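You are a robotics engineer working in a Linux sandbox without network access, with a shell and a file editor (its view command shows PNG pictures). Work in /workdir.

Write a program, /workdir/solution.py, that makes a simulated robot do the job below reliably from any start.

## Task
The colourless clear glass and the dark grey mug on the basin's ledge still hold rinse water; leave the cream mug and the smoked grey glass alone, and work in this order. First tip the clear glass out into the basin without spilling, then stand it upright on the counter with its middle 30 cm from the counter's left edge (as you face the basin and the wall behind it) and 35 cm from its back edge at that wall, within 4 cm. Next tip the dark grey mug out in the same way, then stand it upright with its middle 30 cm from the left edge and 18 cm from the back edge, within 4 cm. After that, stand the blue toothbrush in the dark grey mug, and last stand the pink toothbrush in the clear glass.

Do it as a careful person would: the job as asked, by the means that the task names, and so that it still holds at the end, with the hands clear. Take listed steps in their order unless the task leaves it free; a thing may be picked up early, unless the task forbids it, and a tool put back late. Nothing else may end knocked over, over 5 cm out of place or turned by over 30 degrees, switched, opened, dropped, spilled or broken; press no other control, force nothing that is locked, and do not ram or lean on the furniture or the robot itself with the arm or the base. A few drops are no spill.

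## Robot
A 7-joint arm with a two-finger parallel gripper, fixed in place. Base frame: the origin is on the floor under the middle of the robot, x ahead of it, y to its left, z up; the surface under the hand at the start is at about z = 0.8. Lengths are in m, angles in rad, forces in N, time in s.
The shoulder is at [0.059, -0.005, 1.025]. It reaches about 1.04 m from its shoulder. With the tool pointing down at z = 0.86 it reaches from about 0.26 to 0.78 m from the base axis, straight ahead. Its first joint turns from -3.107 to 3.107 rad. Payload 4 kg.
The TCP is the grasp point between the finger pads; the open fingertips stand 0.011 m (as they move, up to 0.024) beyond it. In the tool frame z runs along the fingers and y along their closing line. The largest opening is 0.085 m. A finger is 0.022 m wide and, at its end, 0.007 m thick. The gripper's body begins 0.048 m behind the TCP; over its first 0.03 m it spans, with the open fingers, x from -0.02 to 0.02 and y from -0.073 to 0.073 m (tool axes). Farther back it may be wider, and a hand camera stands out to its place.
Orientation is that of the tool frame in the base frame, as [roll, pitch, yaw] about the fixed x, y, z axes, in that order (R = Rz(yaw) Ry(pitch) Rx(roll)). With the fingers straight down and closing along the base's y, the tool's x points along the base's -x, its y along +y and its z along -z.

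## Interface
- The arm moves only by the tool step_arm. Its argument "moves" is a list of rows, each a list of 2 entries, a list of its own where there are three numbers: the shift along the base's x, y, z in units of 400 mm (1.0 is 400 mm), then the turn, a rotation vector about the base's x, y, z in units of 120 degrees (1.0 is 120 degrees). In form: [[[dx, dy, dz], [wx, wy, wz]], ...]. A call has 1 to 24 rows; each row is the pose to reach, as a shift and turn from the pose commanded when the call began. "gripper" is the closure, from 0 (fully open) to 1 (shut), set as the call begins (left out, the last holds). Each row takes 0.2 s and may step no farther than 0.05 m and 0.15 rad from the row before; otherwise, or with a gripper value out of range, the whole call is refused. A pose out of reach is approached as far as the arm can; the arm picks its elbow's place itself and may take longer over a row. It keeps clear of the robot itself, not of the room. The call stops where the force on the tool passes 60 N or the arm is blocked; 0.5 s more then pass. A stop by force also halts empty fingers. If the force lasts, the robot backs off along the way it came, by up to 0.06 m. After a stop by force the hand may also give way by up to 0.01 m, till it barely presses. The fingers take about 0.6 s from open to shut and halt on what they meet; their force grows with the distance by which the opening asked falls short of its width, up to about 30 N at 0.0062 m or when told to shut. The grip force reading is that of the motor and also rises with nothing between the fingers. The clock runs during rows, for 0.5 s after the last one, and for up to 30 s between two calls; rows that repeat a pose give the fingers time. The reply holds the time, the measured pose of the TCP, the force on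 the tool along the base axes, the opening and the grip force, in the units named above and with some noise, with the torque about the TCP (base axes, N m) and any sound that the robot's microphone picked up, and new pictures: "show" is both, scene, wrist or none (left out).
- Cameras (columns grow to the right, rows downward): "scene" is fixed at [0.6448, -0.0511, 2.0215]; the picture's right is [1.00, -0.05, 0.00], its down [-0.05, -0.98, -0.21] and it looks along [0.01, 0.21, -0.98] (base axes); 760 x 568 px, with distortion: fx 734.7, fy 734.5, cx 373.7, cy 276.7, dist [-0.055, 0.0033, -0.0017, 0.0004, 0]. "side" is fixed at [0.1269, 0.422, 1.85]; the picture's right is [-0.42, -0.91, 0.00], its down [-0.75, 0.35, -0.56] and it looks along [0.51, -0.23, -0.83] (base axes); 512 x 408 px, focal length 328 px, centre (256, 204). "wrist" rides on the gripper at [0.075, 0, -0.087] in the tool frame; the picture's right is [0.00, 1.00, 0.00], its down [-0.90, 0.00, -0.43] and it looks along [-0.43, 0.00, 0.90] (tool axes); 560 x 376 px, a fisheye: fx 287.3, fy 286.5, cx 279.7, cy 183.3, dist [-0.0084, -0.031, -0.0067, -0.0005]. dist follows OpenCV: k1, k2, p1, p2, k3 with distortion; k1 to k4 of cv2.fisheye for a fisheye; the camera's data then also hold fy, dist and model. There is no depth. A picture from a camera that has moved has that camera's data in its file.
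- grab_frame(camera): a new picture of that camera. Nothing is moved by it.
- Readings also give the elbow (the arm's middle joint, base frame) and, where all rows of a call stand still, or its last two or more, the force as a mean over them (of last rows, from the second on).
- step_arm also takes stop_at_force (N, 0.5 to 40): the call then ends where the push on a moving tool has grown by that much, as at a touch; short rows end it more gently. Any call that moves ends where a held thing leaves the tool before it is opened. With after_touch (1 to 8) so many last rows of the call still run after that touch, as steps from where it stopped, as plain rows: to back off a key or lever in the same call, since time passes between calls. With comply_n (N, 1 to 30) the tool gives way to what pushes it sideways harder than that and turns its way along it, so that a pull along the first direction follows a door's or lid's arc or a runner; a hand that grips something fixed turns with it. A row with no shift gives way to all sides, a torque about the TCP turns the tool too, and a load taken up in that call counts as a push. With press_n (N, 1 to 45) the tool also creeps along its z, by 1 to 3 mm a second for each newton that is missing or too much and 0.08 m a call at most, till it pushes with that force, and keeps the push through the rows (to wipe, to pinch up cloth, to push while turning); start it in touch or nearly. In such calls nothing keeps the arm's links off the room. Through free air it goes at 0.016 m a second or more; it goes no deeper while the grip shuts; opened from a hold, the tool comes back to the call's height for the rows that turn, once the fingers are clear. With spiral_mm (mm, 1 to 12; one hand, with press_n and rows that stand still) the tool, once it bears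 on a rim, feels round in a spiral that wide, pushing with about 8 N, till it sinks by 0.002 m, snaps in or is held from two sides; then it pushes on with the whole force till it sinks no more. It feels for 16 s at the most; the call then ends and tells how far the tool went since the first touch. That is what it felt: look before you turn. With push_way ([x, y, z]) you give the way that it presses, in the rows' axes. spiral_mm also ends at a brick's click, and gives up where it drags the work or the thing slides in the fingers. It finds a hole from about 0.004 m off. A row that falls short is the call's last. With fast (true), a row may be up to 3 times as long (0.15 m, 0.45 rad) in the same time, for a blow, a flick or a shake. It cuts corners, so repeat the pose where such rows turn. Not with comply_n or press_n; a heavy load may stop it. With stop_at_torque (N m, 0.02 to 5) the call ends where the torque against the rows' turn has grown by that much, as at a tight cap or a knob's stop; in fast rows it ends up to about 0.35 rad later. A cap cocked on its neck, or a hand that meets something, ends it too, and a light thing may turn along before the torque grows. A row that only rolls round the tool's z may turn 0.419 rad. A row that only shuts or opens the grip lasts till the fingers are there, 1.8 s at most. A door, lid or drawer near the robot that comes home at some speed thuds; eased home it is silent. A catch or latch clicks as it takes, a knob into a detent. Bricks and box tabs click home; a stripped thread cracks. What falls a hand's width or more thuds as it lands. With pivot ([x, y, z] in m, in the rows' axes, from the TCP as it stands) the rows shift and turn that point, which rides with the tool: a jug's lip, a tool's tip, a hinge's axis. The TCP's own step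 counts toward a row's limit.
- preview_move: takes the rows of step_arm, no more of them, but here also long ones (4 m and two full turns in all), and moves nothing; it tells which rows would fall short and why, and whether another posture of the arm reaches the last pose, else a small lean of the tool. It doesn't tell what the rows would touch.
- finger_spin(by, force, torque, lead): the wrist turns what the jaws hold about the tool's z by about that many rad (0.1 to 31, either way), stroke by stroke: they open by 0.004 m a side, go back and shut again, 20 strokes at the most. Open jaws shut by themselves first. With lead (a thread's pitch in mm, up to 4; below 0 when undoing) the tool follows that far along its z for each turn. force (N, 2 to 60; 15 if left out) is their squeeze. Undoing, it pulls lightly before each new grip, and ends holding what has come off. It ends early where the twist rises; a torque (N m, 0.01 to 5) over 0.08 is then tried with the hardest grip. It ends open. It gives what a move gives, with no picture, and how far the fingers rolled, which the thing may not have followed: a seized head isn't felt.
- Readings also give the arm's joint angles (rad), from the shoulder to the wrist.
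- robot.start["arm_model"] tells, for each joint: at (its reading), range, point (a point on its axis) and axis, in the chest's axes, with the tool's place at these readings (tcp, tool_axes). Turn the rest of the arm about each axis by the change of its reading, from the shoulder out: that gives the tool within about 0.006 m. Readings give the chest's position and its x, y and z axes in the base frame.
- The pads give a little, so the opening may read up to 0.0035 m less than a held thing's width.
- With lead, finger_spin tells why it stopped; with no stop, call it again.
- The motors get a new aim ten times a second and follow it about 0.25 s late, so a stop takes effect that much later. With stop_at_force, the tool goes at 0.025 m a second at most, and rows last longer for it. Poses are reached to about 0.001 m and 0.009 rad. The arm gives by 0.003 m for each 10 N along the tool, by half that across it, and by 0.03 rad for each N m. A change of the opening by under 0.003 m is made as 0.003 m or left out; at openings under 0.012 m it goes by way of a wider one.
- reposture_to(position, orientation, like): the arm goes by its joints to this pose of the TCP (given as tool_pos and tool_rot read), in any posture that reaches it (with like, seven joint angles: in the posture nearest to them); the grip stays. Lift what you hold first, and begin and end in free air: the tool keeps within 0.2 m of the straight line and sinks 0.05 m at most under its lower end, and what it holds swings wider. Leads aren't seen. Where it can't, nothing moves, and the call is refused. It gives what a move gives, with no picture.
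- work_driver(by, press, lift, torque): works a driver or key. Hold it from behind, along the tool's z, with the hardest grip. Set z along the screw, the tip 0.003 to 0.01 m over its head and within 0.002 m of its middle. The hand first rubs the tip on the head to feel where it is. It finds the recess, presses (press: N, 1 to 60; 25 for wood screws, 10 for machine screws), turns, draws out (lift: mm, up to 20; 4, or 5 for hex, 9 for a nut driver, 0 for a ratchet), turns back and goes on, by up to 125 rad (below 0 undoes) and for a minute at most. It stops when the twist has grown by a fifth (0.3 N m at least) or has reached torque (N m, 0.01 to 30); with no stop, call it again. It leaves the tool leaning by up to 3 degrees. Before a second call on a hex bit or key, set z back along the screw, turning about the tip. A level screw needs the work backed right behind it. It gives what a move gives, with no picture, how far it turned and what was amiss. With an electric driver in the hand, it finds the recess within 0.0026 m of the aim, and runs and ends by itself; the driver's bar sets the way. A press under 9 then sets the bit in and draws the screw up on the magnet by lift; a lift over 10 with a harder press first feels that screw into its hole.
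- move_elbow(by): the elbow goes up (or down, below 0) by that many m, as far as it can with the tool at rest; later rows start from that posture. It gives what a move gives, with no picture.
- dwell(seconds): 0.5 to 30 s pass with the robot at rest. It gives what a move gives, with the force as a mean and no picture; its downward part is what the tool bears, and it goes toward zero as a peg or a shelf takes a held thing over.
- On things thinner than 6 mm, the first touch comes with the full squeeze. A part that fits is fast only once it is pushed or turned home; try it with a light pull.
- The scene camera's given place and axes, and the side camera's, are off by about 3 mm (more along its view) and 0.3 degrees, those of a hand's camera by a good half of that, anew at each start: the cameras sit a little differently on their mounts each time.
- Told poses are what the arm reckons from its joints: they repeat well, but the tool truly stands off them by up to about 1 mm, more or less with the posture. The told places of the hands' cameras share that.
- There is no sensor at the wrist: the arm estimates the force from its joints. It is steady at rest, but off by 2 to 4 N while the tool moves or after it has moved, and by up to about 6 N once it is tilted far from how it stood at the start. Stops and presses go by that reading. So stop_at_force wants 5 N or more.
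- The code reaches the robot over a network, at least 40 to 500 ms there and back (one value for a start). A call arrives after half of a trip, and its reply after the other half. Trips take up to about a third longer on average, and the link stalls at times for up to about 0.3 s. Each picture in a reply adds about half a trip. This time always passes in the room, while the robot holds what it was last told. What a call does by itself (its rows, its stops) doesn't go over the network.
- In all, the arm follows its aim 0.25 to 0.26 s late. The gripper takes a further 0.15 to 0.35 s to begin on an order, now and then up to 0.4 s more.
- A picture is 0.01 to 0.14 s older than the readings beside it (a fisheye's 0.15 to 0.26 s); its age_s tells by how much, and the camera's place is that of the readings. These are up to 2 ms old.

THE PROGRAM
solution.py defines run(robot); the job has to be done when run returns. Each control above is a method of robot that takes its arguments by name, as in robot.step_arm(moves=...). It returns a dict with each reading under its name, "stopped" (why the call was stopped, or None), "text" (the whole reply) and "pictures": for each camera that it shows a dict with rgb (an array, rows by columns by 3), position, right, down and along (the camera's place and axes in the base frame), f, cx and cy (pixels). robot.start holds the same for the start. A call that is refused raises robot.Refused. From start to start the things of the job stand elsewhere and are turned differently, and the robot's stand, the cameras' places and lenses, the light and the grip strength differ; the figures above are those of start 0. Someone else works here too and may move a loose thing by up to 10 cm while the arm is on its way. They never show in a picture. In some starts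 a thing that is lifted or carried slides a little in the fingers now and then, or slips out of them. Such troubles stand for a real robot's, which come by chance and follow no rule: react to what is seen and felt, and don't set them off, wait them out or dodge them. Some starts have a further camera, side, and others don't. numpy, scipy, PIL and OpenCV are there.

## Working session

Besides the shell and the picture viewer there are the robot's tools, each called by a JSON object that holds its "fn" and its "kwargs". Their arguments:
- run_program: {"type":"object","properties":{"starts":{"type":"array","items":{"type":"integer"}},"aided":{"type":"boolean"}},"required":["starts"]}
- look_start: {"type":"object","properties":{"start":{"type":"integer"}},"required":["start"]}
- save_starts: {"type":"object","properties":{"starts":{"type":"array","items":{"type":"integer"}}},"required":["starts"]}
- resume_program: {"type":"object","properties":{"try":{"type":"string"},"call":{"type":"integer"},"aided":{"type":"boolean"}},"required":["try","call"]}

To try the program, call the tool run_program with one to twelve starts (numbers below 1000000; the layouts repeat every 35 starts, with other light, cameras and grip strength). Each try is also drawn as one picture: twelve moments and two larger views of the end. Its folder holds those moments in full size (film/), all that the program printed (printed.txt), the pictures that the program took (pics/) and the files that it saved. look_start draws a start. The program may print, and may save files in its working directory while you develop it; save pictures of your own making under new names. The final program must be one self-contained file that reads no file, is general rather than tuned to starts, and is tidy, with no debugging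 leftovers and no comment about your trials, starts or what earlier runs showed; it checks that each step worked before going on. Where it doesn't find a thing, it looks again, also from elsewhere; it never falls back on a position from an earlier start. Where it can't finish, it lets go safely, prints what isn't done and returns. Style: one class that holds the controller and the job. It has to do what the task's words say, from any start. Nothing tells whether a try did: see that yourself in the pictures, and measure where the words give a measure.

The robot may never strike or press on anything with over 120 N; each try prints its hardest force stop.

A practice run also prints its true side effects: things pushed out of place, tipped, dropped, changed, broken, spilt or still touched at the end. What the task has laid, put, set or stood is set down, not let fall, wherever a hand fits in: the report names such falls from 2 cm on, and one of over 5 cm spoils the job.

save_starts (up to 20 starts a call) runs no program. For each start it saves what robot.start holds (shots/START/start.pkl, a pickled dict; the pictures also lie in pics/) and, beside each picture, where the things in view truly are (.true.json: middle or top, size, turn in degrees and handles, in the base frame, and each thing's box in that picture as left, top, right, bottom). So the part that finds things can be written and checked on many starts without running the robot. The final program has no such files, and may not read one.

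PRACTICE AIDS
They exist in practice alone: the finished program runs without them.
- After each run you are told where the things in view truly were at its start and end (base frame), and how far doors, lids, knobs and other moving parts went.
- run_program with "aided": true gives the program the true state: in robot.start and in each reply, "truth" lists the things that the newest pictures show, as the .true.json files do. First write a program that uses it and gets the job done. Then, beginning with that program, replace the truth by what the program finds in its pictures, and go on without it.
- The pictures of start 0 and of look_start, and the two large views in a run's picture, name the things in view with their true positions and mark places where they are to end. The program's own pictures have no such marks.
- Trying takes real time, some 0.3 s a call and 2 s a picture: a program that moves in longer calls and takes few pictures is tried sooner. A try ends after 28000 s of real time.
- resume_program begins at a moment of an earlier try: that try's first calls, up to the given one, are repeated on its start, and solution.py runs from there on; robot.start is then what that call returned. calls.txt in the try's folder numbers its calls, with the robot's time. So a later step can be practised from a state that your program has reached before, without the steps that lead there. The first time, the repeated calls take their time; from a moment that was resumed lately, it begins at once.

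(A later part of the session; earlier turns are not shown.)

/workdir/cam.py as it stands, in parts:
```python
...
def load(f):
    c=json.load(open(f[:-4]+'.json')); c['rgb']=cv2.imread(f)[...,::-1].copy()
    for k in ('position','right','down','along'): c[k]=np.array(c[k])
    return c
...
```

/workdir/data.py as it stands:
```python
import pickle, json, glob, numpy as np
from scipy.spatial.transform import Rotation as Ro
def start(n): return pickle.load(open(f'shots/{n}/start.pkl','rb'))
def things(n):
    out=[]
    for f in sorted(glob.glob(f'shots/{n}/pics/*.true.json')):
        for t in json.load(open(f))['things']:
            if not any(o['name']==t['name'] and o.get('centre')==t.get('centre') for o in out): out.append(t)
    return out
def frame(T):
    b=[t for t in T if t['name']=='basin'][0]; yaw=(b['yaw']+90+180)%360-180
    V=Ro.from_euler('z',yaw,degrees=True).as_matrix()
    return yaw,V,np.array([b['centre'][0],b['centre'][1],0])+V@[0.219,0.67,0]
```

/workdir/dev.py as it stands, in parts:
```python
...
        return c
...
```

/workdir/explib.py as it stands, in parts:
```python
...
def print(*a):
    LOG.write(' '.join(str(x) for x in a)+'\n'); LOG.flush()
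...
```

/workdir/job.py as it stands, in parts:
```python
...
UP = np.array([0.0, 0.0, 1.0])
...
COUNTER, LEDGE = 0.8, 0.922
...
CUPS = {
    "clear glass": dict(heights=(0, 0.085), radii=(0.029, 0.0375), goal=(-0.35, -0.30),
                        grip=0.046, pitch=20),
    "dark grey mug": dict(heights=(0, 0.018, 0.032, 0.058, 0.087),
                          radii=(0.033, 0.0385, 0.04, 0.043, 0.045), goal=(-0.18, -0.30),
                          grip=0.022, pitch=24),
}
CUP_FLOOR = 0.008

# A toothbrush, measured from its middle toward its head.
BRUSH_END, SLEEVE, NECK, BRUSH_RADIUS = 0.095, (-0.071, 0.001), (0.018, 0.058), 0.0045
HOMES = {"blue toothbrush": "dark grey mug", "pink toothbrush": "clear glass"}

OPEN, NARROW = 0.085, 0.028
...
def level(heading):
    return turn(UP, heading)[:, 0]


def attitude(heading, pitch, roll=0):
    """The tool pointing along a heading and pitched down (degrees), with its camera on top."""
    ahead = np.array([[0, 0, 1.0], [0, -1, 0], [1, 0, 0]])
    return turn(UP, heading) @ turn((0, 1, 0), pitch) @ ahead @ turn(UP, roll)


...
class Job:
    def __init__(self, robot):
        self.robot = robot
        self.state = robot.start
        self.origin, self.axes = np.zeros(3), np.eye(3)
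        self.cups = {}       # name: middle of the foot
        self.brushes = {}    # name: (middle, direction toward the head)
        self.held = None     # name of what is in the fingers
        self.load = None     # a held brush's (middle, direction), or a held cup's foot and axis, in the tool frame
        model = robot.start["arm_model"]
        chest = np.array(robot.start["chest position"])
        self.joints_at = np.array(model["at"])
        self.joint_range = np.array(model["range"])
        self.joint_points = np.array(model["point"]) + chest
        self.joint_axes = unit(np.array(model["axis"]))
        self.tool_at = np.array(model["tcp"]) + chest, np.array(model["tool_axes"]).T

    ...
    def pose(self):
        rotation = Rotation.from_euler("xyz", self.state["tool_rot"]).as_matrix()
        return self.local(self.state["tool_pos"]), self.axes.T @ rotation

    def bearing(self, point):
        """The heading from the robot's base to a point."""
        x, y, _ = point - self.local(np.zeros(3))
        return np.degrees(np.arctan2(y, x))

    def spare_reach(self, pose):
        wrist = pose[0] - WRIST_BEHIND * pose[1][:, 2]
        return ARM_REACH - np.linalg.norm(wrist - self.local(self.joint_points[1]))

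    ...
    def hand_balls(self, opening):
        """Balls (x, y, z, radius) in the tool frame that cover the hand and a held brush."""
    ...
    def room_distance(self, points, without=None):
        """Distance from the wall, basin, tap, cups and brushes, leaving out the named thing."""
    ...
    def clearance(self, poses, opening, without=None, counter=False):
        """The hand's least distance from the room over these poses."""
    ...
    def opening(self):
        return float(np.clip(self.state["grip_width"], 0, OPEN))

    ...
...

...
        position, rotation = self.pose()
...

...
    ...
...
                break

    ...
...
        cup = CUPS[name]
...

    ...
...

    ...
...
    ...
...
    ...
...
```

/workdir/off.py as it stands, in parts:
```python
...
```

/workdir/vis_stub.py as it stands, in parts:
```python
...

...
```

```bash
        """Run through closely spaced poses; True if the last one was reached without a stop."""
        for first in range(0, len(poses), 24):
            chunk = poses[first:first + 24]
            position, rotation = self.pose()
            rows = [[(self.axes @ (p - position) / 0.4).tolist(),
                     (self.axes @ Rotation.from_matrix(r @ rotation.T).as_rotvec(degrees=True)
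                      / 120).tolist()] for p, r in chunk]
            if not self.command("step_arm", moves=rows, **options) or not self.arrived(chunk[-1]):
                return False
        return True

    def glide(self, *poses, stride=0.025, **options):
        """Move in straight lines through the poses."""
        corners = (self.pose(),) + poses
        return self.follow([pose for start, end in zip(corners, poses)
                            for pose in self.line(start, end, stride)], **options)

    def shift(self, *offsets, **options):
        """Move through these offsets from where the tool is, without turning it."""
        position, rotation = self.pose()
        return self.glide(*[(position + offset, rotation) for offset in offsets], **options)

    def swing(self, pose):
        """Go to a pose by the joints, in short hops along a way that is clear of the room."""
        now = np.array(self.state["joint angles"])
        share = np.linspace(0, 1, 25)[:, None]
        ends = self.clearance([self.pose(), pose], self.opening(), counter=True)
        for joints, arch in itertools.product(self.postures(pose)[:4], (0, 0.1, 0.2, 0.35, 0.5)):
            way = now + share * (joints - now) - arch * np.sin(np.pi * share) * (0, 1, 0, 0, 0, 0, 0)
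            poses = [self.forward(step)[0] for step in way]
            if self.clearance(poses, self.opening(), counter=True) < min(0.025, ends - 0.008):
                continue
            hops = max(int(np.abs(joints - now)[:6].max() / 0.7) + 1, 3 if arch else 1)
            poses[-1] = pose
            try:
                return all(self.hop(poses[index], way[index])
                           for index in np.linspace(0, 24, hops + 1)[1:].round().astype(int))
            except self.robot.Refused:
                now = np.array(self.state["joint angles"])
        return False

    def hop(self, pose, joints):
        return self.command(
            "reposture_to", position=(self.origin + self.axes @ pose[0]).tolist(),
            orientation=Rotation.from_matrix(self.axes @ pose[1]).as_euler("xyz").tolist(),
            like=joints.tolist())

    def touch_down(self, pose, beyond):
        """Lower what is held onto what it is to rest on, which is expected at this pose."""
        end = pose[0] - beyond * UP, pose[1]
        for force in (6, 9):
            self.glide(end, stride=0.003, stop_at_force=force)
            if self.pose()[0][2] < pose[0][2] + 0.004:
                break

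    def rise(self):
        """Draw the hand back along its fingers and up, until it is above everything."""
        position, rotation = self.pose()
        if position[2] < LEDGE + 0.08:
            back = -0.05 * rotation[:, 2]
            self.shift(back, back + max(LEDGE + 0.09 - position[2] - back[2], 0) * UP)

    # ------------------------------------------------------------------ seeing
#VISION#
    # ------------------------------------------------------------------ cups

    def cup_grip(self, name, foot, heading):
        cup = CUPS[name]
        return foot + cup["grip"] * UP - 0.003 * level(heading), attitude(heading, cup["pitch"])

    @staticmethod
    def backed_off(pose, back, up):
        ahead = unit(pose[1][:, 2] * (1, 1, 0))
        return pose[0] - back * ahead + up * UP, pose[1]

    def cup_heading(self, name, foot):
        """The heading from which the open hand has most room to come to a cup or to leave it."""
        def merit(heading):
            pose = self.cup_grip(name, foot, heading)
            way = [pose, self.backed_off(pose, 0.03, 0.01), self.backed_off(pose, 0.06, 0.03)]
            room = min(self.clearance(way, OPEN, without=name), 0.015)
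            return min(room, self.spare_reach(pose) + 0.01) - 1e-4 * abs(heading - self.bearing(foot))
        heading = max(range(-45, 46, 3), key=merit)
        return heading, merit(heading)

    def take_cup(self, name):
        """Grip a cup from the side, looking at it again on the way in."""
        cup = CUPS[name]
        width = 2 * np.interp(cup["grip"], cup["heights"], cup["radii"])
        self.grip(OPEN)
        for _ in range(5):
            foot = self.cups[name] if name in self.cups else self.search_cup(name)
            heading, _ = self.cup_heading(name, foot)
            grip = self.cup_grip(name, foot, heading)
            if not self.swing(self.backed_off(grip, 0.13, 0.1)):
                continue
            for back, up in ((0.1, 0.05), (0.065, 0.02)):
                self.glide(self.backed_off(grip, back, up))
                seen = self.see_cup(name, self.picture("wrist"), near=foot)
                if seen is None or np.linalg.norm(seen - foot) > 0.015:
                    break
                foot, grip = seen, self.cup_grip(name, seen, heading)
            else:
                if self.glide(self.backed_off(grip, 0.03, 0.005), grip, stride=0.005, stop_at_force=9):
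                    self.grip(0)
                    if abs(self.opening() - width) < 0.007:
                        position, rotation = self.pose()
                        self.held, self.load = name, ((foot - position) @ rotation, UP @ rotation)
                        return
                    self.grip(OPEN)
                self.leave_cup()
            self.glide(self.backed_off(self.pose(), 0.03, 0.06))
        raise RuntimeError(f"could not grip the {name}")

    def leave_cup(self):
        pose = self.pose()
        self.glide(self.backed_off(pose, 0.03, 0.01), self.backed_off(pose, 0.06, 0.03),
                   self.backed_off(pose, 0.08, 0.09), stride=0.012)

    def carry(self, *poses, **options):
        """Move with a cup in the hand, and make sure that it is still there."""
        reached = self.glide(*poses, **options)
        if self.opening() < 0.045:
            name, self.held = self.held, None
            raise RuntimeError(f"the {name} slipped out of the fingers")
        if not reached:
            raise RuntimeError(f"the arm was stopped while it carried the {self.held}")

    def tip_out(self):
        """Lift the held cup off the ledge and roll it over, its mouth low over the basin."""
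        foot, axis = self.load
        cup = CUPS[self.held]
        mouth = foot + cup["heights"][-1] * axis
        position, rotation = self.pose()
        away = np.array([0, np.sign(position[1] - DRAIN[1]), 0])
        self.carry((position + (-0.003, 0, 0.012) + 0.004 * away, rotation),
                   (position + (-0.025, 0, 0.018) + 0.02 * away, rotation), stride=0.006)
        heading = np.clip(self.bearing(np.r_[POUR_SPOT, 0]), -10, 10)
        way = []
        for share in np.linspace(0, 1, 23):
            rotation = attitude(heading, cup["pitch"] + share * (18 - cup["pitch"]), 135 * share)
            way.append((np.r_[POUR_SPOT, LEDGE + 0.115 - 0.057 * share] - rotation @ mouth, rotation))
        self.carry(way[0], stride=0.02)
        self.carry(*way[1:], stride=0.04)
        self.command("dwell", seconds=2)
        self.carry(*way[-2::-1], stride=0.04)

    def stand_cup(self):
        """Stand the held cup on its spot and draw the hand away."""
        name = self.held
        goal = np.r_[CUPS[name]["goal"], COUNTER]
        spots = [goal + (0, left, 0) for left in (0, 0.005, 0.01)]
        spot = max(spots, key=lambda s: self.cup_heading(name, s)[1] - 0.1 * np.linalg.norm(s - goal))
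        rotation = attitude(self.cup_heading(name, spot)[0], CUPS[name]["pitch"])
        position = spot - rotation @ self.load[0]
        self.carry((position + (LEDGE - COUNTER + 0.035) * UP, rotation),
                   (position + 0.02 * UP, rotation), stride=0.02)
        self.touch_down((position, rotation), beyond=0.02)
        self.grip(OPEN)
        self.held, self.cups[name] = None, spot
        self.leave_cup()

    def cup_in_place(self, name):
        return name in self.cups and np.linalg.norm(
            self.cups[name] - np.r_[CUPS[name]["goal"], COUNTER]) < 0.025

    def settle_cup(self, name):
        """Look whether a cup stands on its spot, and put it there if it does not."""
        for _ in range(3):
            if self.see_cup(name, self.picture("wrist"), near=self.cups.get(name)) is None:
                self.search_cup(name)
            if self.cup_in_place(name):
                return
            self.take_cup(name)
            position, rotation = self.pose()
            self.carry((position * (1, 1, 0) + (LEDGE + 0.08) * UP, rotation), stride=0.015)
            self.stand_cup()
        raise RuntimeError(f"the {name} does not stand on its spot")

    # ------------------------------------------------------------------ brushes

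    def brush_grips(self, name):
        """Ways to pinch a brush that leave the hand room, the best first, as (pose, by the neck)."""
        middle, direction = self.brushes[name]
        down = unit(direction * direction[2] - UP)
        shut = self.hand_balls(0.01)
        grips = []
        for along, lean, roll, side in itertools.product(
                (0.032, 0.02, 0.044, 0.055, -0.01, -0.03, -0.05, -0.065, 0.075),
                (0, 12, -12, 24, -24, 36, -36, 48, -48), (0, 10, -10), (1, -1)):
            across = np.cross(down, direction)
            rotation = (turn(direction, roll) @ turn(across, -lean)
                        @ np.c_[side * direction, side * across, down])
            position = middle + along * direction - (self.fingertip(0.01) - 0.009) * rotation[:, 2]
            lowest = (position[2] + shut[:, :3] @ rotation[2] - shut[:, 3]).min()
            position = position + max(COUNTER + 0.0003 - lowest, 0) / rotation[2, 2] * rotation[:, 2]
            way = [(position - back * rotation[:, 2], rotation) for back in (0, 0.02, 0.05, 0.09)]
            room = self.clearance(way, NARROW, without=name)
            by_neck = side == 1 and NECK[0] < along < NECK[1] and -13 < lean < 40
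            if room > 0.002 and self.spare_reach(way[0]) > 0:
                cost = (0.5 * max(0.015 - room, 0) / 0.005 + abs(lean) / 40 + abs(roll) / 12
                        + (abs(along - 0.032) / 0.04 if by_neck else 2.5 + (along > NECK[1])))
                grips.append((cost, way[0], by_neck))
        return [grip[1:] for grip in sorted(grips, key=lambda grip: grip[0])]

    def holds_brush(self):
        if self.held and not 0.004 < self.opening() < 0.022:
            del self.brushes[self.held]
            self.held = None
        return self.held is not None

    def take_brush(self, name, skip):
        """Pinch a brush; None if that failed, else whether it is held by the neck."""
        grips = (grip for grip in self.brush_grips(name) if self.postures(grip[0]))
        (position, rotation), by_neck = next(itertools.islice(grips, skip, None), ((None, None), None))
        if position is None:
            raise RuntimeError(f"there is no room for the hand at the {name}")
        inward = rotation[:, 2]
        self.grip(NARROW)
        if not (self.swing((position - 0.09 * inward + 0.06 * UP, rotation))
                and self.glide((position - 0.06 * inward, rotation), stride=0.02)):
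            return None
        correction = self.recheck_brush(name)
        if correction is None:
            return None
        position = position + correction
        self.glide((position - 0.03 * inward, rotation), stride=0.015)
        self.glide((position, rotation), stride=0.004, stop_at_force=7)
        if np.linalg.norm(self.pose()[0] - position) > 0.005:
            return None
        self.grip(0)
        middle, direction = self.brushes[name]
        flat = np.array([1, 0, 1])
        self.held = name
        self.load = (middle - self.pose()[0]) @ rotation * flat, unit(direction @ rotation * flat)
        if not self.holds_brush():
            self.grip(NARROW)
            return None
        return by_neck

    def move_brush_clear(self):
        """Draw the held brush to where there is room round its neck, and lay it down."""
        name, (position, rotation) = self.held, self.pose()
        middle, direction = self.brushes[name]
        spots = [np.r_[cup["goal"], COUNTER] for cup in CUPS.values()]

        def merit(offset):
            way = [(position + 0.012 * UP + share * offset, rotation) for share in np.linspace(0.1, 1, 8)]
            along = middle + offset + np.linspace(-BRUSH_END, BRUSH_END, 9)[:, None] * direction
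            inside = min((along[:, 0] - COUNTER_FRONT).min(), -along[:, 1].max() - 0.06)
            room = min(self.room_distance(along[5:8] + 0.08 * UP, without=name).min(), inside,
                       min(np.linalg.norm(along - spot, axis=1).min() for spot in spots), 0.1)
            return (room + 10 * min(self.clearance(way, self.opening()) - 0.004, 0)
                    - 0.1 * np.linalg.norm(offset))

        offset = max((length * level(heading) for length in (0.05, 0.09, 0.13, 0.17)
                      for heading in range(0, 360, 15)), key=merit)
        self.shift(0.012 * UP, 0.012 * UP + offset, stride=0.012)
        self.lay_brush_down()

    def lay_brush_down(self):
        if self.holds_brush():
            position, rotation = self.pose()
            balls = self.hand_balls(self.opening())
            lowest = (position[2] + balls[:, :3] @ rotation[2] - balls[:, 3]).min()
            self.touch_down((position + (COUNTER - lowest - 0.002) * UP, rotation), beyond=0.001)
            position, rotation = self.pose()
            self.brushes[self.held] = position + rotation @ self.load[0], rotation @ self.load[1]
            self.held = None
        self.grip(NARROW)

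    def brush_pose(self, butt, heading, lean):
        """The tool's pose that puts the held brush's butt at a point, leaning along a heading."""
        middle, direction = self.load
        rotation = attitude(heading, lean - np.degrees(np.arctan2(direction[2], direction[0])))
        return butt - rotation @ (middle - BRUSH_END * direction), rotation

    def put_brush_in(self, home):
        """Carry the held brush round the basin to a cup and stand it in there, head up."""
        name, foot = self.held, self.cups[home]
        heading = self.bearing(foot)
        ahead, left = level(heading), level(heading + 90)
        position, rotation = self.pose()
        front = np.array([BASIN_FRONT - 0.14, foot[1], COUNTER + 0.08])
        look = self.brush_pose(foot - 0.22 * ahead + 0.07 * left + 0.115 * UP, heading, 32)
        if not (self.shift(-0.015 * rotation[:, 2], -0.03 * rotation[:, 2] + 0.025 * UP, stride=0.012)
                and self.swing((front, attitude(heading, 90))) and self.swing(look)
                and self.holds_brush()):
            return
        picture = self.picture("wrist")
        self.see_held_brush(picture)
        if self.see_cup(home, picture, near=foot) is None or not self.cup_in_place(home):
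            self.cups.pop(home, None)
            return
        foot = self.cups[home]
        rim = CUPS[home]["heights"][-1]
        lean = 25
        if not self.glide(self.brush_pose(foot + (rim + 0.03) * UP, heading, lean)):
            return
        self.see_held_brush(self.picture("wrist"))
        rest = self.brush_pose(foot - 0.015 * ahead + (CUP_FLOOR + 0.004) * UP, heading, lean)
        if self.glide(self.brush_pose(foot + (rim + 0.012) * UP, heading, lean), stride=0.01):
            self.glide(rest, stride=0.005, stop_at_force=6)
        if self.holds_brush() and self.pose()[0][2] < rest[0][2] + 0.015:
            position, rotation = self.pose()
            self.brushes[name] = position + rotation @ self.load[0], rotation @ self.load[1]
            self.grip(NARROW)
            self.held = None
            self.shift(-0.05 * rotation[:, 2], -0.09 * rotation[:, 2] + 0.06 * UP, stride=0.015)

    def put_brush_back(self):
        """Lay a brush that is still held down on the open counter."""
        if self.holds_brush():
            self.shift(max(LEDGE + 0.12 - self.pose()[0][2], 0) * UP)
            spots = [np.array([BASIN_FRONT - back, y, COUNTER + 0.06])
                     for back in (0.15, 0.22) for y in (-0.2, -0.3, -0.4, -0.5)]
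            poses = [(spot, self.brush_pose(spot, self.bearing(spot), 90)[1]) for spot in spots]
            self.swing(max(poses, key=lambda pose: self.clearance([pose], self.opening())))
            self.lay_brush_down()

    def brush_in_place(self, name):
        if name not in self.brushes or HOMES[name] not in self.cups:
            return False
        middle, direction = self.brushes[name]
        x, y, z = middle + np.mean(SLEEVE) * direction - self.cups[HOMES[name]]
        return np.hypot(x, y) < 0.035 and 0.03 < z < 0.1 and direction[2] > 0.5

    def settle_brush(self, name):
        """Look whether a brush stands in its cup, and put it there if it does not."""
        home, misses = HOMES[name], 0
        for _ in range(8):
            if not self.cup_in_place(home):
                self.settle_cup(home)
            self.measure_brush(name)
            if self.brush_in_place(name):
                return
            by_neck = self.take_brush(name, skip=2 * (misses // 2))
            if by_neck is None:
                misses += 1
            elif by_neck:
                self.put_brush_in(home)
                self.put_brush_back()
            else:
                self.move_brush_clear()
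            self.rise()
        raise RuntimeError(f"the {name} does not stand in the {home}")

    # ------------------------------------------------------------------ the job

    def work(self):
        self.locate_vanity()
        for name in CUPS:
            self.take_cup(name)
            self.tip_out()
            self.stand_cup()
            self.settle_cup(name)
        for name in HOMES:
            self.settle_brush(name)
        self.survey()


def run(robot):
    Job(robot).work()
E
cat > vis_stub.py <<'E'

    def picture(self, camera):
        return self.robot.grab_frame(camera=camera)["pictures"][camera]

    def survey(self, left=-0.38):
        self.rise()
        spot = np.array([-0.62, left, COUNTER + 0.33])
        self.swing((spot, attitude(0, 45)))
        return self.picture("wrist")

E
cat > dev.py <<'E'


# ===================== practice harness =====================
np.set_printoptions(precision=4, suppress=True, linewidth=220)
LOG = open('log.txt', 'w')
def log(*a):
    LOG.write(' '.join(str(x) for x in a) + '\n'); LOG.flush()
import sys, traceback, time
class Spy:
    def __init__(s, r): s.r = r; s.start = r.start; s.Refused = r.Refused; s.truth = r.start.get('truth', []); s.n = 0; s.job = None
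    def __getattr__(s, name):
        def f(**k):
            s.n += 1
            who = [fr.name for fr in traceback.extract_stack()[:-1] if fr.name not in ('command', 'follow', 'hop', '<genexpr>', 'f', 'run', 'work', '<module>')][-3:]
            try: r = getattr(s.r, name)(**k)
            except s.Refused as e:
                log(s.n, who, name, 'REFUSED', str(e)[:150]); raise
            if name == 'grab_frame':
                s.truth = r.get('truth', []); log(s.n, '/'.join(who), 'pic', k['camera']); return r
            extra = [x[:90] for x in r['text'].split('\n') if not x.startswith(('time_s', 'tool_', 'wrist_f', 'ft_t', 'grip_w', 'grasp_f', 'joint', 'elbow', 'chest', 'mean'))]
            log(s.n, '/'.join(who), 't%.0f' % r['time_s'], np.round(s.job.local(r['tool_pos']), 3), 'F', np.round(r['wrist_force']).astype(int), 'w%.1f' % (1000 * r['grip_width']), 'q', np.round(r['joint angles'], 1), extra or '')
            return r
        return f
class Aided(Job):
    def true_frame(self):
        b = [t for t in self.robot.start['truth'] if t['name'] == 'basin'][0]
        self.yaw = b['yaw'] + 90; V = turn(UP, self.yaw)
        return np.array([b['centre'][0], b['centre'][1], 0]) + V @ [0.219, 0.67, 0], V
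    def true_cup(self, name):
        c = []
        for t in self.robot.truth:
            p = np.array(t.get('centre', [0, 0, 0]))
            if t['name'] == 'clear glass' == name: c.append(self.local([p[0], p[1], t['foot_top_z'][0]]))
            if t['name'] == 'mug' and name != 'clear glass' and t['size'][0] > 0.12:
                p = p - 0.019 * level(t['yaw']); p = self.local([p[0], p[1], t['foot_top_z'][0]])
                if p[1] > -0.66: c.append(p)
        return c[0] if c else None
    def true_brush(self, name):
        B = [t for t in self.robot.truth if t['name'] == 'toothbrush']
        out = []
        for t in B:
            m = self.local(t['centre']); h = self.local(t['handles'][0]); d = unit(m - h)
            if t['tilt'] < 3: d = level(t['yaw'] - self.yaw); m = m * (1, 1, 0) + 0.8045 * UP
            out.append((m, d))
        if len(out) == 2: return out[name != 'blue toothbrush']
        if len(out) == 1:
            o = [n for n in HOMES if n != name][0]
            if o in self.brushes and np.linalg.norm(self.brushes[o][0] - out[0][0]) < 0.03: return None
            return out[0]
class Truth(Aided):
    def locate_vanity(self):
        self.origin, self.axes = self.true_frame(); p = self.survey()
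        for n in CUPS: self.see_cup(n, p)
        for n in HOMES:
            if self.true_brush(n): self.brushes[n] = self.true_brush(n)
    def see_cup(self, name, picture, near=None):
        c = self.true_cup(name); log('   cup', name, c)
        if c is not None: self.cups[name] = c
        return c
    def search_cup(self, name): return self.see_cup(name, self.survey())
    def measure_brush(self, name):
        if name not in self.brushes: self.survey(); self.brushes[name] = self.true_brush(name)
        m = self.brushes[name][0]; h = self.bearing(m); R = attitude(h, 55)
        for s in (0, 1):
            eye = m * (1, 1, 0) - 0.08 * level(h) + (0.1 - 0.08 * s) * level(h + 90) + (LEDGE + 0.17) * UP
            pose = (eye - R @ (0.075, 0, -0.087), R)
            (self.glide if s else self.swing)(pose); self.picture('wrist')
        self.brushes[name] = self.true_brush(name); log('   brush', name, self.brushes[name])
    def recheck_brush(self, name):
        self.picture('wrist'); b = self.true_brush(name); d = b[0] - self.brushes[name][0]; self.brushes[name] = b
        log('   recheck', d); return d * (1, 1, 0) if np.linalg.norm(d) < 0.01 else None
    def see_held_brush(self, picture):
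        p, R = self.pose(); b = self.true_brush(self.held)
        if b: log('   held', self.load, 'true', (b[0] - p) @ R, b[1] @ R)
def run(robot):
    spy = Spy(robot); job = spy.job = MODE(spy)
    try: job.work()
    except Exception: log(traceback.format_exc()); print(traceback.format_exc()[-400:])
    log('cpu', time.process_time())
E
cat > mk.sh <<'E'
#!/bin/bash
# mk.sh VISFILE MODE
python3 - "$@" <<'P'
import sys
s=open('/workdir/job.py').read().replace('#VISION#\n',open('/workdir/'+sys.argv[1]).read())
if len(sys.argv)>2: s+=open('/workdir/dev.py').read()+'MODE = %s\n'%sys.argv[2]
open('/workdir/solution.py','w').write(s)
P
E
chmod +x mk.sh; ./mk.sh vis_stub.py Truth
cat > off.py <<'E'
import os,time,numpy as np,importlib.util,types
from data import *
os.makedirs('/tmp/off',exist_ok=True); cwd=os.getcwd(); os.chdir('/tmp/off')
spec=importlib.util.spec_from_file_location('sol','/workdir/solution.py'); S=importlib.util.module_from_spec(spec); spec.loader.exec_module(S); os.chdir(cwd)
def job(n,truth=True):
    st=start(n); r=types.SimpleNamespace(start=st); j=S.Job(r); T=things(n); yaw,V,O=frame(T)
    if truth:
        j.origin,j.axes=O,V
        for t in T:
            if t['name']=='clear glass': j.cups['clear glass']=j.local(t['centre'])*(1,1,0)+(0,0,.922)
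            if t['name']=='mug':
                p=j.local(np.array(t['centre'])-0.019*S.level(t['yaw']))
                if p[1]>-0.66: j.cups['dark grey mug']=p*(1,1,0)+(0,0,.922)
        for t,nm in zip([t for t in T if t['name']=='toothbrush'],S.HOMES):
            j.brushes[nm]=(j.local(t['centre'])*(1,1,0)+(0,0,.8045),S.level(t['yaw']-yaw))
    return j
E
cat > t1.py <<'E'
from off import *
for n in range(35):
    j=job(n); s=f'{n:2d} '
    for c in S.CUPS:
        h,m=j.cup_heading(c,j.cups[c]); g=j.cup_grip(c,j.cups[c],h); s+=' | %d %.3f r%.3f'%(h,j.clearance([g],.085,c),j.spare_reach(g))
        goal=np.r_[S.CUPS[c]['goal'],.8]+(0,.005,0); j.cups[c]=goal; h,m=j.cup_heading(c,goal); g=j.cup_grip(c,goal,h); s+=' > %d %.3f'%(h,j.clearance([g],.085,c))
    for b in S.HOMES:
        t=time.time(); G=j.brush_grips(b); mid,d=j.brushes[b]
        if not G: s+=' | none'; continue
        (p,R),neck=G[0]; q=j.postures((p,R))
        s+=' | %s n%d s%.3f lean%3.0f roll%3.0f side%2.0f room %.3f j7 %s'%('NECK' if neck else 'drag',len(G),(p+0.015*R[:,2]-mid)@d,np.degrees(np.arcsin(-R[:,2]@d)),np.degrees(np.arcsin(R[2,1])),np.sign(R[:,0]@d),j.clearance([(p,R)],S.NARROW,b),np.round(q[0][6],1) if q else None)
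        if b.startswith('blue'): del j.brushes[b]
    print(s)
print(time.time()-t)
E
python3 t1.py
```

```text
 0  | 9 0.025 r0.134 > 27 0.026 | -9 0.008 r0.125 > -36 0.022 | NECK n370 s0.032 lean  0 roll  0 side 1 room 0.024 j7 0.8 | NECK n422 s0.032 lean  0 roll  0 side 1 room 0.163 j7 -0.3
 1  | -45 0.010 r0.004 > 24 0.015 | -9 0.008 r0.135 > -42 0.022 | NECK n180 s0.034 lean 12 roll -0 side 1 room 0.019 j7 2.5 | NECK n382 s0.032 lean  0 roll  0 side 1 room 0.046 j7 -0.8
 2  | -36 0.004 r-0.002 > 27 0.026 | -9 0.008 r0.119 > 21 -0.015 | NECK n300 s0.032 lean  0 roll  0 side 1 room 0.057 j7 2.5 | NECK n473 s0.032 lean  0 roll  0 side 1 room 0.120 j7 -1.3
 3  | 6 0.018 r0.138 > 27 0.026 | -9 0.008 r0.126 > -36 0.022 | drag n31 s-0.072 lean-36 roll  0 side 1 room 0.018 j7 -0.0 | NECK n472 s0.032 lean  0 roll  0 side 1 room 0.105 j7 0.6
 4  | -45 0.010 r0.002 > 24 0.019 | -9 0.008 r0.135 > -42 0.022 | NECK n424 s0.032 lean  0 roll  0 side 1 room 0.101 j7 -2.9 | NECK n462 s0.032 lean  0 roll  0 side 1 room 0.191 j7 1.8
 5  | 3 0.016 r0.122 > 24 0.029 | -9 0.008 r0.134 > -42 0.022 | NECK n472 s0.032 lean  0 roll  0 side 1 room 0.044 j7 1.2 | NECK n478 s0.032 lean  0 roll  0 side 1 room 0.232 j7 1.4
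 6  | -42 0.007 r0.011 > 24 0.029 | -9 0.008 r0.130 > -42 0.022 | drag n162 s-0.050 lean  0 roll  0 side-1 room 0.024 j7 2.8 | NECK n456 s0.032 lean  0 roll  0 side 1 room 0.096 j7 -0.7
 7  | -45 0.010 r0.002 > 24 0.029 | -9 0.008 r0.135 > -42 0.022 | NECK n302 s0.018 lean-12 roll  0 side 1 room 0.018 j7 -0.6 | NECK n468 s0.032 lean  0 roll  0 side 1 room 0.141 j7 0.5
 8  | 6 0.024 r0.128 > 24 0.029 | -9 0.008 r0.131 > -42 0.022 | NECK n468 s0.032 lean  0 roll  0 side 1 room 0.034 j7 -2.0 | NECK n486 s0.032 lean  0 roll  0 side 1 room 0.136 j7 -2.3
 9  | -42 0.007 r-0.002 > 27 0.026 | -9 0.008 r0.132 > -39 0.022 | NECK n480 s0.032 lean  0 roll  0 side 1 room 0.072 j7 0.8 | NECK n434 s0.032 lean  0 roll  0 side 1 room 0.119 j7 -0.7
10  | -15 0.025 r0.054 > -6 0.062 | -21 0.008 r0.013 > -45 0.024 | NECK n428 s0.032 lean  0 roll  0 side 1 room 0.116 j7 -2.4 | NECK n486 s0.032 lean  0 roll  0 side 1 room 0.171 j7 0.7
11  | -36 0.004 r-0.003 > 27 0.026 | -9 0.008 r0.119 > 21 -0.015 | NECK n299 s0.030 lean-12 roll  0 side 1 room 0.018 j7 -0.4 | NECK n420 s0.032 lean  0 roll  0 side 1 room 0.069 j7 -0.7
12  | -42 0.007 r-0.002 > 27 0.026 | -9 0.008 r0.132 > -39 0.022 | NECK n257 s0.018 lean-12 roll  0 side 1 room 0.008 j7 -1.3 | NECK n486 s0.032 lean  0 roll  0 side 1 room 0.192 j7 0.9
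13  | 0 0.017 r0.108 > 24 0.029 | -9 0.008 r0.134 > -42 0.022 | NECK n286 s0.030 lean-12 roll  0 side 1 room 0.012 j7 -0.4 | NECK n474 s0.032 lean  0 roll  0 side 1 room 0.162 j7 2.9
14  | 6 0.015 r0.108 > 12 0.016 | -9 0.008 r0.124 > 21 -0.015 | NECK n365 s0.032 lean  0 roll  0 side 1 room 0.048 j7 2.9 | NECK n480 s0.032 lean  0 roll  0 side 1 room 0.173 j7 0.8
15  | -9 0.025 r0.081 > 3 0.036 | -15 0.008 r0.048 > -45 0.024 | NECK n264 s0.032 lean  0 roll  0 side 1 room 0.036 j7 -2.7 | NECK n486 s0.032 lean  0 roll  0 side 1 room 0.158 j7 1.7
16  | 0 0.017 r0.043 > 27 0.026 | -6 0.008 r0.077 > 21 -0.015 | NECK n292 s0.032 lean  0 roll  0 side 1 room 0.031 j7 -2.3 | NECK n382 s0.032 lean  0 roll  0 side 1 room 0.196 j7 2.8
17  | -6 0.015 r0.122 > 24 0.029 | -9 0.008 r0.134 > -42 0.022 | NECK n99 s0.048 lean 24 roll  0 side 1 room 0.017 j7 2.3 | NECK n457 s0.032 lean  0 roll  0 side 1 room 0.107 j7 -0.7
18  | -42 0.007 r0.010 > 24 0.029 | -9 0.008 r0.129 > -42 0.022 | drag n234 s-0.010 lean  0 roll  0 side-1 room 0.030 j7 2.7 | NECK n486 s0.032 lean  0 roll  0 side 1 room 0.159 j7 1.1
19  | -45 0.010 r0.004 > 24 0.029 | -9 0.008 r0.135 > -42 0.022 | NECK n480 s0.032 lean  0 roll  0 side 1 room 0.078 j7 -2.0 | NECK n429 s0.032 lean  0 roll  0 side 1 room 0.069 j7 -0.6
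20  | -45 0.010 r-0.002 > 24 0.029 | -9 0.008 r0.132 > -42 0.022 | NECK n386 s0.032 lean  0 roll  0 side 1 room 0.033 j7 -1.2 | NECK n460 s0.032 lean  0 roll  0 side 1 room 0.097 j7 -0.6
21  | 0 0.016 r0.096 > 27 0.017 | -9 0.008 r0.123 > -36 0.022 | NECK n334 s0.032 lean  0 roll  0 side 1 room 0.023 j7 -0.2 | NECK n461 s0.032 lean  0 roll  0 side 1 room 0.200 j7 2.3
22  | 9 0.016 r0.143 > 27 0.026 | -9 0.008 r0.132 > -39 0.022 | NECK n261 s0.018 lean-12 roll  0 side 1 room 0.009 j7 -1.2 | NECK n486 s0.032 lean  0 roll  0 side 1 room 0.154 j7 -2.3
23  | -39 0.005 r0.004 > 27 0.026 | -9 0.008 r0.125 > -36 0.022 | NECK n273 s0.018 lean-12 roll  0 side 1 room 0.014 j7 -0.9 | NECK n458 s0.032 lean  0 roll  0 side 1 room 0.193 j7 2.4
24  | -9 0.018 r0.091 > 24 0.029 | -9 0.008 r0.132 > -42 0.022 | NECK n364 s0.032 lean  0 roll  0 side 1 room 0.016 j7 -1.8 | NECK n454 s0.032 lean  0 roll  0 side 1 room 0.112 j7 -0.4
25  | -42 0.007 r0.011 > 24 0.029 | -9 0.008 r0.131 > -42 0.022 | NECK n53 s0.063 lean 36 roll-10 side 1 room 0.013 j7 -0.4 | NECK n486 s0.032 lean  0 roll  0 side 1 room 0.116 j7 -2.1
26  | -42 0.007 r0.009 > 27 0.015 | -9 0.008 r0.126 > -42 0.022 | NECK n438 s0.032 lean  0 roll  0 side 1 room 0.023 j7 0.6 | NECK n434 s0.032 lean  0 roll  0 side 1 room 0.124 j7 -0.4
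27  | 3 0.017 r0.111 > 24 0.029 | -9 0.008 r0.134 > -42 0.022 | NECK n260 s0.030 lean-12 roll -0 side 1 room 0.016 j7 -0.3 | NECK n471 s0.032 lean  0 roll  0 side 1 room 0.179 j7 2.8
28  | 6 0.016 r0.108 > 27 0.018 | 0 0.008 r0.147 > 21 -0.015 | NECK n415 s0.032 lean  0 roll  0 side 1 room 0.034 j7 -0.7 | NECK n423 s0.032 lean  0 roll  0 side 1 room 0.069 j7 -0.7
29  | -45 0.010 r-0.001 > 24 0.029 | -9 0.008 r0.132 > -42 0.022 | NECK n470 s0.032 lean  0 roll  0 side 1 room 0.037 j7 -2.2 | NECK n429 s0.032 lean  0 roll  0 side 1 room 0.069 j7 -0.6
30  | 0 0.017 r0.118 > 24 0.029 | -9 0.008 r0.127 > -42 0.022 | NECK n309 s0.032 lean  0 roll  0 side 1 room 0.081 j7 -2.9 | NECK n477 s0.032 lean  0 roll  0 side 1 room 0.206 j7 1.8
31  | -9 0.025 r0.078 > 3 0.040 | -15 0.008 r0.048 > -45 0.024 | NECK n427 s0.032 lean  0 roll  0 side 1 room 0.080 j7 1.8 | NECK n460 s0.032 lean  0 roll  0 side 1 room 0.179 j7 2.9
32  | -42 0.007 r0.011 > 24 0.029 | -9 0.008 r0.130 > -42 0.022 | NECK n305 s0.030 lean-12 roll  0 side 1 room 0.014 j7 -1.8 | NECK n474 s0.032 lean  0 roll  0 side 1 room 0.236 j7 2.5
33  | -42 0.007 r0.010 > 24 0.029 | -9 0.008 r0.129 > -42 0.022 | drag n228 s-0.010 lean  0 roll  0 side-1 room 0.026 j7 2.9 | NECK n472 s0.032 lean  0 roll  0 side 1 room 0.114 j7 -0.2
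34  | -39 0.005 r0.005 > 27 0.026 | -9 0.008 r0.126 > -36 0.022 | NECK n464 s0.032 lean  0 roll  0 side 1 room 0.061 j7 0.6 | NECK n486 s0.032 lean  0 roll  0 side 1 room 0.144 j7 -2.2
0.18660187721252441
```

```bash
cd /workdir; cat > t2.py <<'E'
from off import *
j=job(2); c='clear glass'; f=j.cups[c]; print(f, j.cups)
for grip,pitch in ((0.046,20),(0.046,30),(0.035,20),(0.035,30),(0.06,20),(0.06,30),(0.06,40)):
    S.CUPS[c]['grip']=grip; S.CUPS[c]['pitch']=pitch
    for op in (0.085,0.08):
      s='grip %.3f pitch %d op %.3f:'%(grip,pitch,op)
      for h in (0,-10,-20,-25,-30,-35,-40):
        p,R=j.cup_grip(c,f,h); way=[(p,R),j.backed_off((p,R),.015,.002),j.backed_off((p,R),.03,.005),j.backed_off((p,R),.06,.02)]
        s+='  %d: %.1f (%.0f)'%(h,1000*j.clearance(way,op,c),1000*j.spare_reach((p,R)))
      m=j.cups.pop('dark grey mug'); s+='  self %.1f'%(1000*j.clearance([(p,R)],op)); j.cups['dark grey mug']=m
      print(s)
c='dark grey mug'; del j.cups['clear glass']; f=j.cups[c]
for pitch in (20,24,28,32):
    S.CUPS[c]['pitch']=pitch; s='mug pitch %d'%pitch
    for h in (0,-10,-20,-30,-40):
        p,R=j.cup_grip(c,f,h); b=j.hand_balls(.085); P=p+b[:,:3]@R.T; d=j.room_distance(P,c)-b[:,3]; d2=j.room_distance(P)-b[:,3]; d2[b[:,2]>-0.03]=1
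        s+='  %d: %.1f %s'%(h,1000*d.min(),np.round(b[d.argmin(),:3]*1000).astype(int))
    print(s,'self %.1f'%(1000*d2.min()),b[d2.argmin()])
E
python3 t2.py
```

```text
[-0.063 -0.507  0.922] {'clear glass': array([-0.063, -0.507,  0.922]), 'dark grey mug': array([-0.0676, -0.5948,  0.922 ])}
grip 0.046 pitch 20 op 0.085:  0: -9.3 (115)  -10: -4.7 (95)  -20: -3.5 (64)  -25: -1.9 (45)  -30: 0.3 (24)  -35: 3.0 (2)  -40: 6.1 (-21)  self 7.7
grip 0.046 pitch 20 op 0.080:  0: -9.4 (115)  -10: -2.3 (95)  -20: -2.0 (64)  -25: -0.9 (45)  -30: 0.9 (24)  -35: 3.1 (2)  -40: 5.8 (-21)  self 5.3
grip 0.046 pitch 30 op 0.085:  0: -13.2 (87)  -10: -4.5 (70)  -20: -3.6 (42)  -25: -2.1 (25)  -30: 0.0 (7)  -35: 2.7 (-13)  -40: 5.8 (-35)  self 7.7
grip 0.046 pitch 30 op 0.080:  0: -13.0 (87)  -10: -2.0 (70)  -20: -1.9 (42)  -25: -0.9 (25)  -30: 0.8 (7)  -35: 3.0 (-13)  -40: 5.6 (-35)  self 5.2
grip 0.035 pitch 20 op 0.085:  0: -8.4 (116)  -10: -3.4 (96)  -20: -2.3 (65)  -25: -0.7 (46)  -30: 1.5 (25)  -35: 4.3 (3)  -40: 7.4 (-21)  self 8.8
grip 0.035 pitch 20 op 0.080:  0: -8.5 (116)  -10: -1.0 (96)  -20: -0.7 (65)  -25: 0.4 (46)  -30: 2.1 (25)  -35: 4.4 (3)  -40: 7.1 (-21)  self 6.4
grip 0.035 pitch 30 op 0.085:  0: -12.4 (89)  -10: -3.3 (71)  -20: -2.4 (43)  -25: -0.8 (27)  -30: 1.3 (8)  -35: 3.9 (-12)  -40: 7.0 (-33)  self 8.8
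grip 0.035 pitch 30 op 0.080:  0: -12.2 (89)  -10: -0.8 (71)  -20: -0.7 (43)  -25: 0.4 (27)  -30: 2.0 (8)  -35: 4.2 (-12)  -40: 6.9 (-33)  self 6.3
grip 0.060 pitch 20 op 0.085:  0: -10.3 (114)  -10: -6.0 (94)  -20: -4.9 (63)  -25: -3.2 (44)  -30: -1.0 (23)  -35: 1.7 (1)  -40: 4.8 (-22)  self 6.3
grip 0.060 pitch 20 op 0.080:  0: -10.3 (114)  -10: -3.6 (94)  -20: -3.3 (63)  -25: -2.2 (44)  -30: -0.5 (23)  -35: 1.8 (1)  -40: 4.4 (-22)  self 3.9
grip 0.060 pitch 30 op 0.085:  0: -10.6 (85)  -10: -5.9 (67)  -20: -5.0 (40)  -25: -3.5 (23)  -30: -1.4 (4)  -35: 1.3 (-15)  -40: 4.4 (-37)  self 6.3
grip 0.060 pitch 30 op 0.080:  0: -10.9 (85)  -10: -3.5 (67)  -20: -3.4 (40)  -25: -2.3 (23)  -30: -0.7 (4)  -35: 1.5 (-15)  -40: 4.2 (-37)  self 3.8
grip 0.060 pitch 40 op 0.085:  0: -10.6 (47)  -10: -5.8 (32)  -20: -5.0 (9)  -25: -3.6 (-6)  -30: -1.5 (-21)  -35: 1.2 (-38)  -40: 4.2 (-57)  self 6.1
grip 0.060 pitch 40 op 0.080:  0: -10.6 (47)  -10: -5.5 (32)  -20: -3.3 (9)  -25: -2.2 (-6)  -30: -0.6 (-21)  -35: 1.6 (-38)  -40: 4.2 (-57)  self 3.6
mug pitch 20  0: 1.3 [-42  -7 -93]  -10: 1.3 [-42  -7 -93]  -20: 1.3 [-42  -7 -93]  -30: 1.3 [-42  -7 -93]  -40: 1.3 [-42  -7 -93] self 1.3 [-0.042 -0.007 -0.093  0.013]
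mug pitch 24  0: 5.8 [ 8 46  8]  -10: 8.1 [ -8 -46   8]  -20: 8.1 [ -8 -46   8]  -30: 8.1 [ -8 -46   8]  -40: 8.1 [ -8 -46   8] self 8.0 [ 0.013   0.0475 -0.037   0.007 ]
mug pitch 28  0: 5.8 [ 8 46  8]  -10: 7.9 [ -8 -46   8]  -20: 7.9 [ -8 -46   8]  -30: 7.9 [ -8 -46   8]  -40: 7.9 [ -8 -46   8] self 6.3 [ 0.013   0.0302 -0.0575  0.007 ]
mug pitch 32  0: 5.7 [ 8 46  8]  -10: 7.7 [ -8 -46   8]  -20: 7.7 [ -8 -46   8]  -30: 7.7 [ -8 -46   8]  -40: 7.7 [ -8 -46   8] self 3.7 [ 0.013  -0.0302 -0.0575  0.007 ]
```

```bash
cd /workdir; python3 - <<'E'
s=open('job.py').read()
a=s.index("    def cup_grip(self"); b=s.index("    def carry(self")
s=s[:a]+'''    @staticmethod
    def cup_way(name, foot, heading, aside=0.0):
        """The poses by which the open hand comes to a cup, from far off to the grip."""
        cup, ahead = CUPS[name], level(heading)
        grip = foot + cup["grip"] * UP - 0.003 * ahead + aside * level(heading + 90)
        steps = FLAT_WAY if foot[2] > COUNTER + 0.05 else STEEP_WAY
        return [(grip - back * ahead + up * UP, attitude(heading, cup["pitch"])) for back, up in steps]

    def best_side(self, name, foot, asides=(0.0,)):
        """The room that the hand has at a cup from its best side, that heading, and a side step."""
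        def merit(heading, aside):
            way = self.cup_way(name, foot, heading, aside)[2:]
            room = min(self.clearance(way, OPEN, without=name), self.spare_reach(way[-1]) + 0.004, 0.012)
            return room - 5e-5 * abs(heading - self.bearing(foot)) - 0.3 * abs(aside)
        return max((merit(heading, aside), heading, aside)
                   for heading in range(-45, 46, 3) for aside in asides)

    def choose_spots(self):
        """Stand the cups a little off their goals only if the hand needs that to pass the first."""
        first, second = CUPS
        known = dict(self.cups)

        def merit(offset):
            self.cups = {first: CUPS[first]["goal"] + offset}
            return self.best_side(second, CUPS[second]["goal"] - offset)[0] - 0.2 * np.linalg.norm(offset)

        offset = max((np.array([x, y, 0]) for x, y in itertools.product(
            (0, -0.006, -0.012), np.linspace(-0.018, 0.018, 7))), key=merit)
        self.spots = {first: CUPS[first]["goal"] + offset, second: CUPS[second]["goal"] - offset}
        self.cups = known

    def take_cup(self, name):
        """Grip a cup from the side, looking at it again on the way in."""
        cup = CUPS[name]
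        width = 2 * np.interp(cup["grip"], cup["heights"], cup["radii"])
        slack = (OPEN - width) / 2 - 0.003
        self.grip(OPEN)
        for _ in range(5):
            foot = self.cups[name] if name in self.cups else self.search_cup(name)
            side = self.best_side(name, foot, (0.0, -0.4 * slack, 0.4 * slack))[1:]
            way = self.cup_way(name, foot, *side)
            if not self.swing(way[0]):
                continue
            for index in (1, 2):
                self.glide(way[index])
                seen = self.see_cup(name, self.picture("wrist"), near=foot)
                if seen is None or np.linalg.norm(seen - foot) > 0.015:
                    break
                foot, way = seen, self.cup_way(name, seen, *side)
            else:
                if self.glide(*way[2:], stride=0.005, stop_at_force=9):
                    self.grip(0)
                    if abs(self.opening() - width) < 0.007:
                        position, rotation = self.pose()
                        self.held = name
                        self.load = (foot - position) @ rotation * (1, 0, 1), UP @ rotation
                        return
                    self.grip(OPEN)
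                self.glide(*[pose for pose in way[-2:0:-1] if pose[0][2] > self.pose()[0][2]],
                           stride=0.012)
            self.glide(way[0])
        raise RuntimeError(f"could not grip the {name}")

'''+s[b:]
a=s.index("    def stand_cup(self"); b=s.index("    def settle_cup(self")
s=s[:a]+'''    def stand_cup(self):
        """Stand the held cup on its spot and draw the hand away."""
        name, spot = self.held, self.spots[self.held]
        way = self.cup_way(name, spot, self.best_side(name, spot)[1])
        rotation = way[-1][1]
        position = spot - rotation @ self.load[0]
        self.carry((position + (LEDGE - COUNTER + 0.035) * UP, rotation),
                   (position + 0.02 * UP, rotation), stride=0.02)
        self.touch_down((position, rotation), beyond=0.02)
        self.grip(OPEN)
        self.held, self.cups[name] = None, spot
        self.shift(*[pose[0] - way[-1][0] for pose in way[-2:0:-1]], stride=0.012)

    def cup_in_place(self, name):
        return name in self.cups and np.linalg.norm(self.cups[name] - CUPS[name]["goal"]) < 0.031

'''+s[b:]
s=s.replace('''goal=(-0.35, -0.30),
                        grip=0.046, pitch=20),''','''
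                        goal=np.array([-0.35, -0.30, COUNTER]), grip=0.039, pitch=21),''').replace('radii=(0.029, 0.0375), \n','radii=(0.029, 0.0375),\n')
s=s.replace('''0.043, 0.045), goal=(-0.18, -0.30),
                          grip=0.022, pitch=24),''','''0.043, 0.045),
                          goal=np.array([-0.18, -0.30, COUNTER]), grip=0.023, pitch=26),''')
s=s.replace('''CUP_FLOOR = 0.008
''','''CUP_FLOOR = 0.008

# The hand's way to a cup as (back, up) from the grip: flat under the tap, steep on the counter.
FLAT_WAY = ((0.14, 0.1), (0.11, 0.055), (0.065, 0.02), (0.03, 0.005), (0.015, 0.002), (0, 0))
STEEP_WAY = ((0.11, 0.17), (0.09, 0.13), (0.05, 0.09), (0.035, 0.04), (0.02, 0.012), (0, 0))
''')
s=s.replace('''        self.brushes = {}    # name''','''        self.spots = {}      # name: where the cup's foot is to stand
        self.brushes = {}    # name''')
s=s.replace('''        spots = [np.r_[cup["goal"], COUNTER] for cup in CUPS.values()]
''','''        spots = self.spots.values()
''')
s=s.replace('''        self.locate_vanity()
        for name in CUPS:''','''        self.locate_vanity()
        self.choose_spots()
        for name in CUPS:''')
open('job.py','w').write(s)
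E
./mk.sh vis_stub.py Truth; cat > t1.py <<'E'
from off import *
for n in (0,1,2,10,11,14,15,16,28,31):
    j=job(n); s=f'{n:2d} '; t=time.time(); j.choose_spots(); t=time.time()-t
    for c in S.CUPS:
        m,h,a=j.best_side(c,j.cups[c],(0,.0026,-.0026) if 'glass' in c else (0,)); g=j.cup_way(c,j.cups[c],h,a); s+=' | %d %.4f room %.4f (%.3f) r%.3f'%(h,a,j.clearance(g[2:],.085,c),j.clearance(g[:2],.085,c),j.spare_reach(g[-1]))
        goal=j.spots[c]; j.cups[c]=goal; m,h,a=j.best_side(c,goal); g=j.cup_way(c,goal,h); s+=' > %s %d %.4f r%.3f'%(np.round(1000*(goal-S.CUPS[c]['goal'])[:2]),h,j.clearance(g,.085,c),j.spare_reach(g[-1]))
    print(s,'%.1f'%t)
E
python3 t1.py
```

```text
 0  | 9 0.0000 room 0.0201 (0.075) r0.133 > [-12.   0.] 27 0.0151 r0.343 | -12 0.0000 room 0.0090 (0.041) r0.115 > [12.  0.] -27 0.0147 r0.028 0.3
 1  | -42 0.0026 room 0.0093 (0.078) r0.015 > [-6.  0.] 18 0.0129 r0.365 | -12 0.0000 room 0.0090 (0.041) r0.126 > [6. 0.] -39 0.0118 r0.018 0.3
 2  | -33 0.0026 room 0.0043 (0.078) r0.008 > [-12. -12.] 21 0.0146 r0.317 | -12 0.0000 room 0.0090 (0.041) r0.108 > [12. 12.] -21 0.0174 r0.015 0.3
10  | -15 0.0000 room 0.0201 (0.075) r0.052 > [0. 0.] -6 0.0575 r0.362 | -21 0.0000 room 0.0090 (0.062) r0.007 > [0. 0.] -45 0.0118 r0.095 0.3
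11  | -33 0.0026 room 0.0043 (0.078) r0.008 > [-12. -12.] 21 0.0146 r0.316 | -12 0.0000 room 0.0090 (0.041) r0.108 > [12. 12.] -21 0.0174 r0.014 0.3
14  | 9 0.0000 room 0.0131 (0.062) r0.109 > [-12.  -6.] 9 0.0133 r0.290 | -12 0.0000 room 0.0090 (0.041) r0.113 > [12.  6.] -24 0.0163 r0.013 0.3
15  | -9 0.0000 room 0.0201 (0.075) r0.079 > [0. 0.] 3 0.0280 r0.371 | -15 0.0000 room 0.0090 (0.048) r0.043 > [0. 0.] -45 0.0118 r0.075 0.3
16  | 6 0.0000 room 0.0127 (0.056) r0.046 > [-12. -12.] 21 0.0146 r0.302 | -9 0.0000 room 0.0090 (0.036) r0.069 > [12. 12.] -21 0.0174 r0.008 0.3
28  | 12 0.0000 room 0.0121 (0.050) r0.110 > [-12.  -6.] 12 0.0149 r0.300 | 0 0.0000 room 0.0090 (0.023) r0.142 > [12.  6.] -24 0.0163 r0.013 0.3
31  | -9 0.0000 room 0.0201 (0.075) r0.076 > [0. 0.] 3 0.0384 r0.371 | -15 0.0000 room 0.0090 (0.048) r0.043 > [0. 0.] -45 0.0118 r0.075 0.3
```

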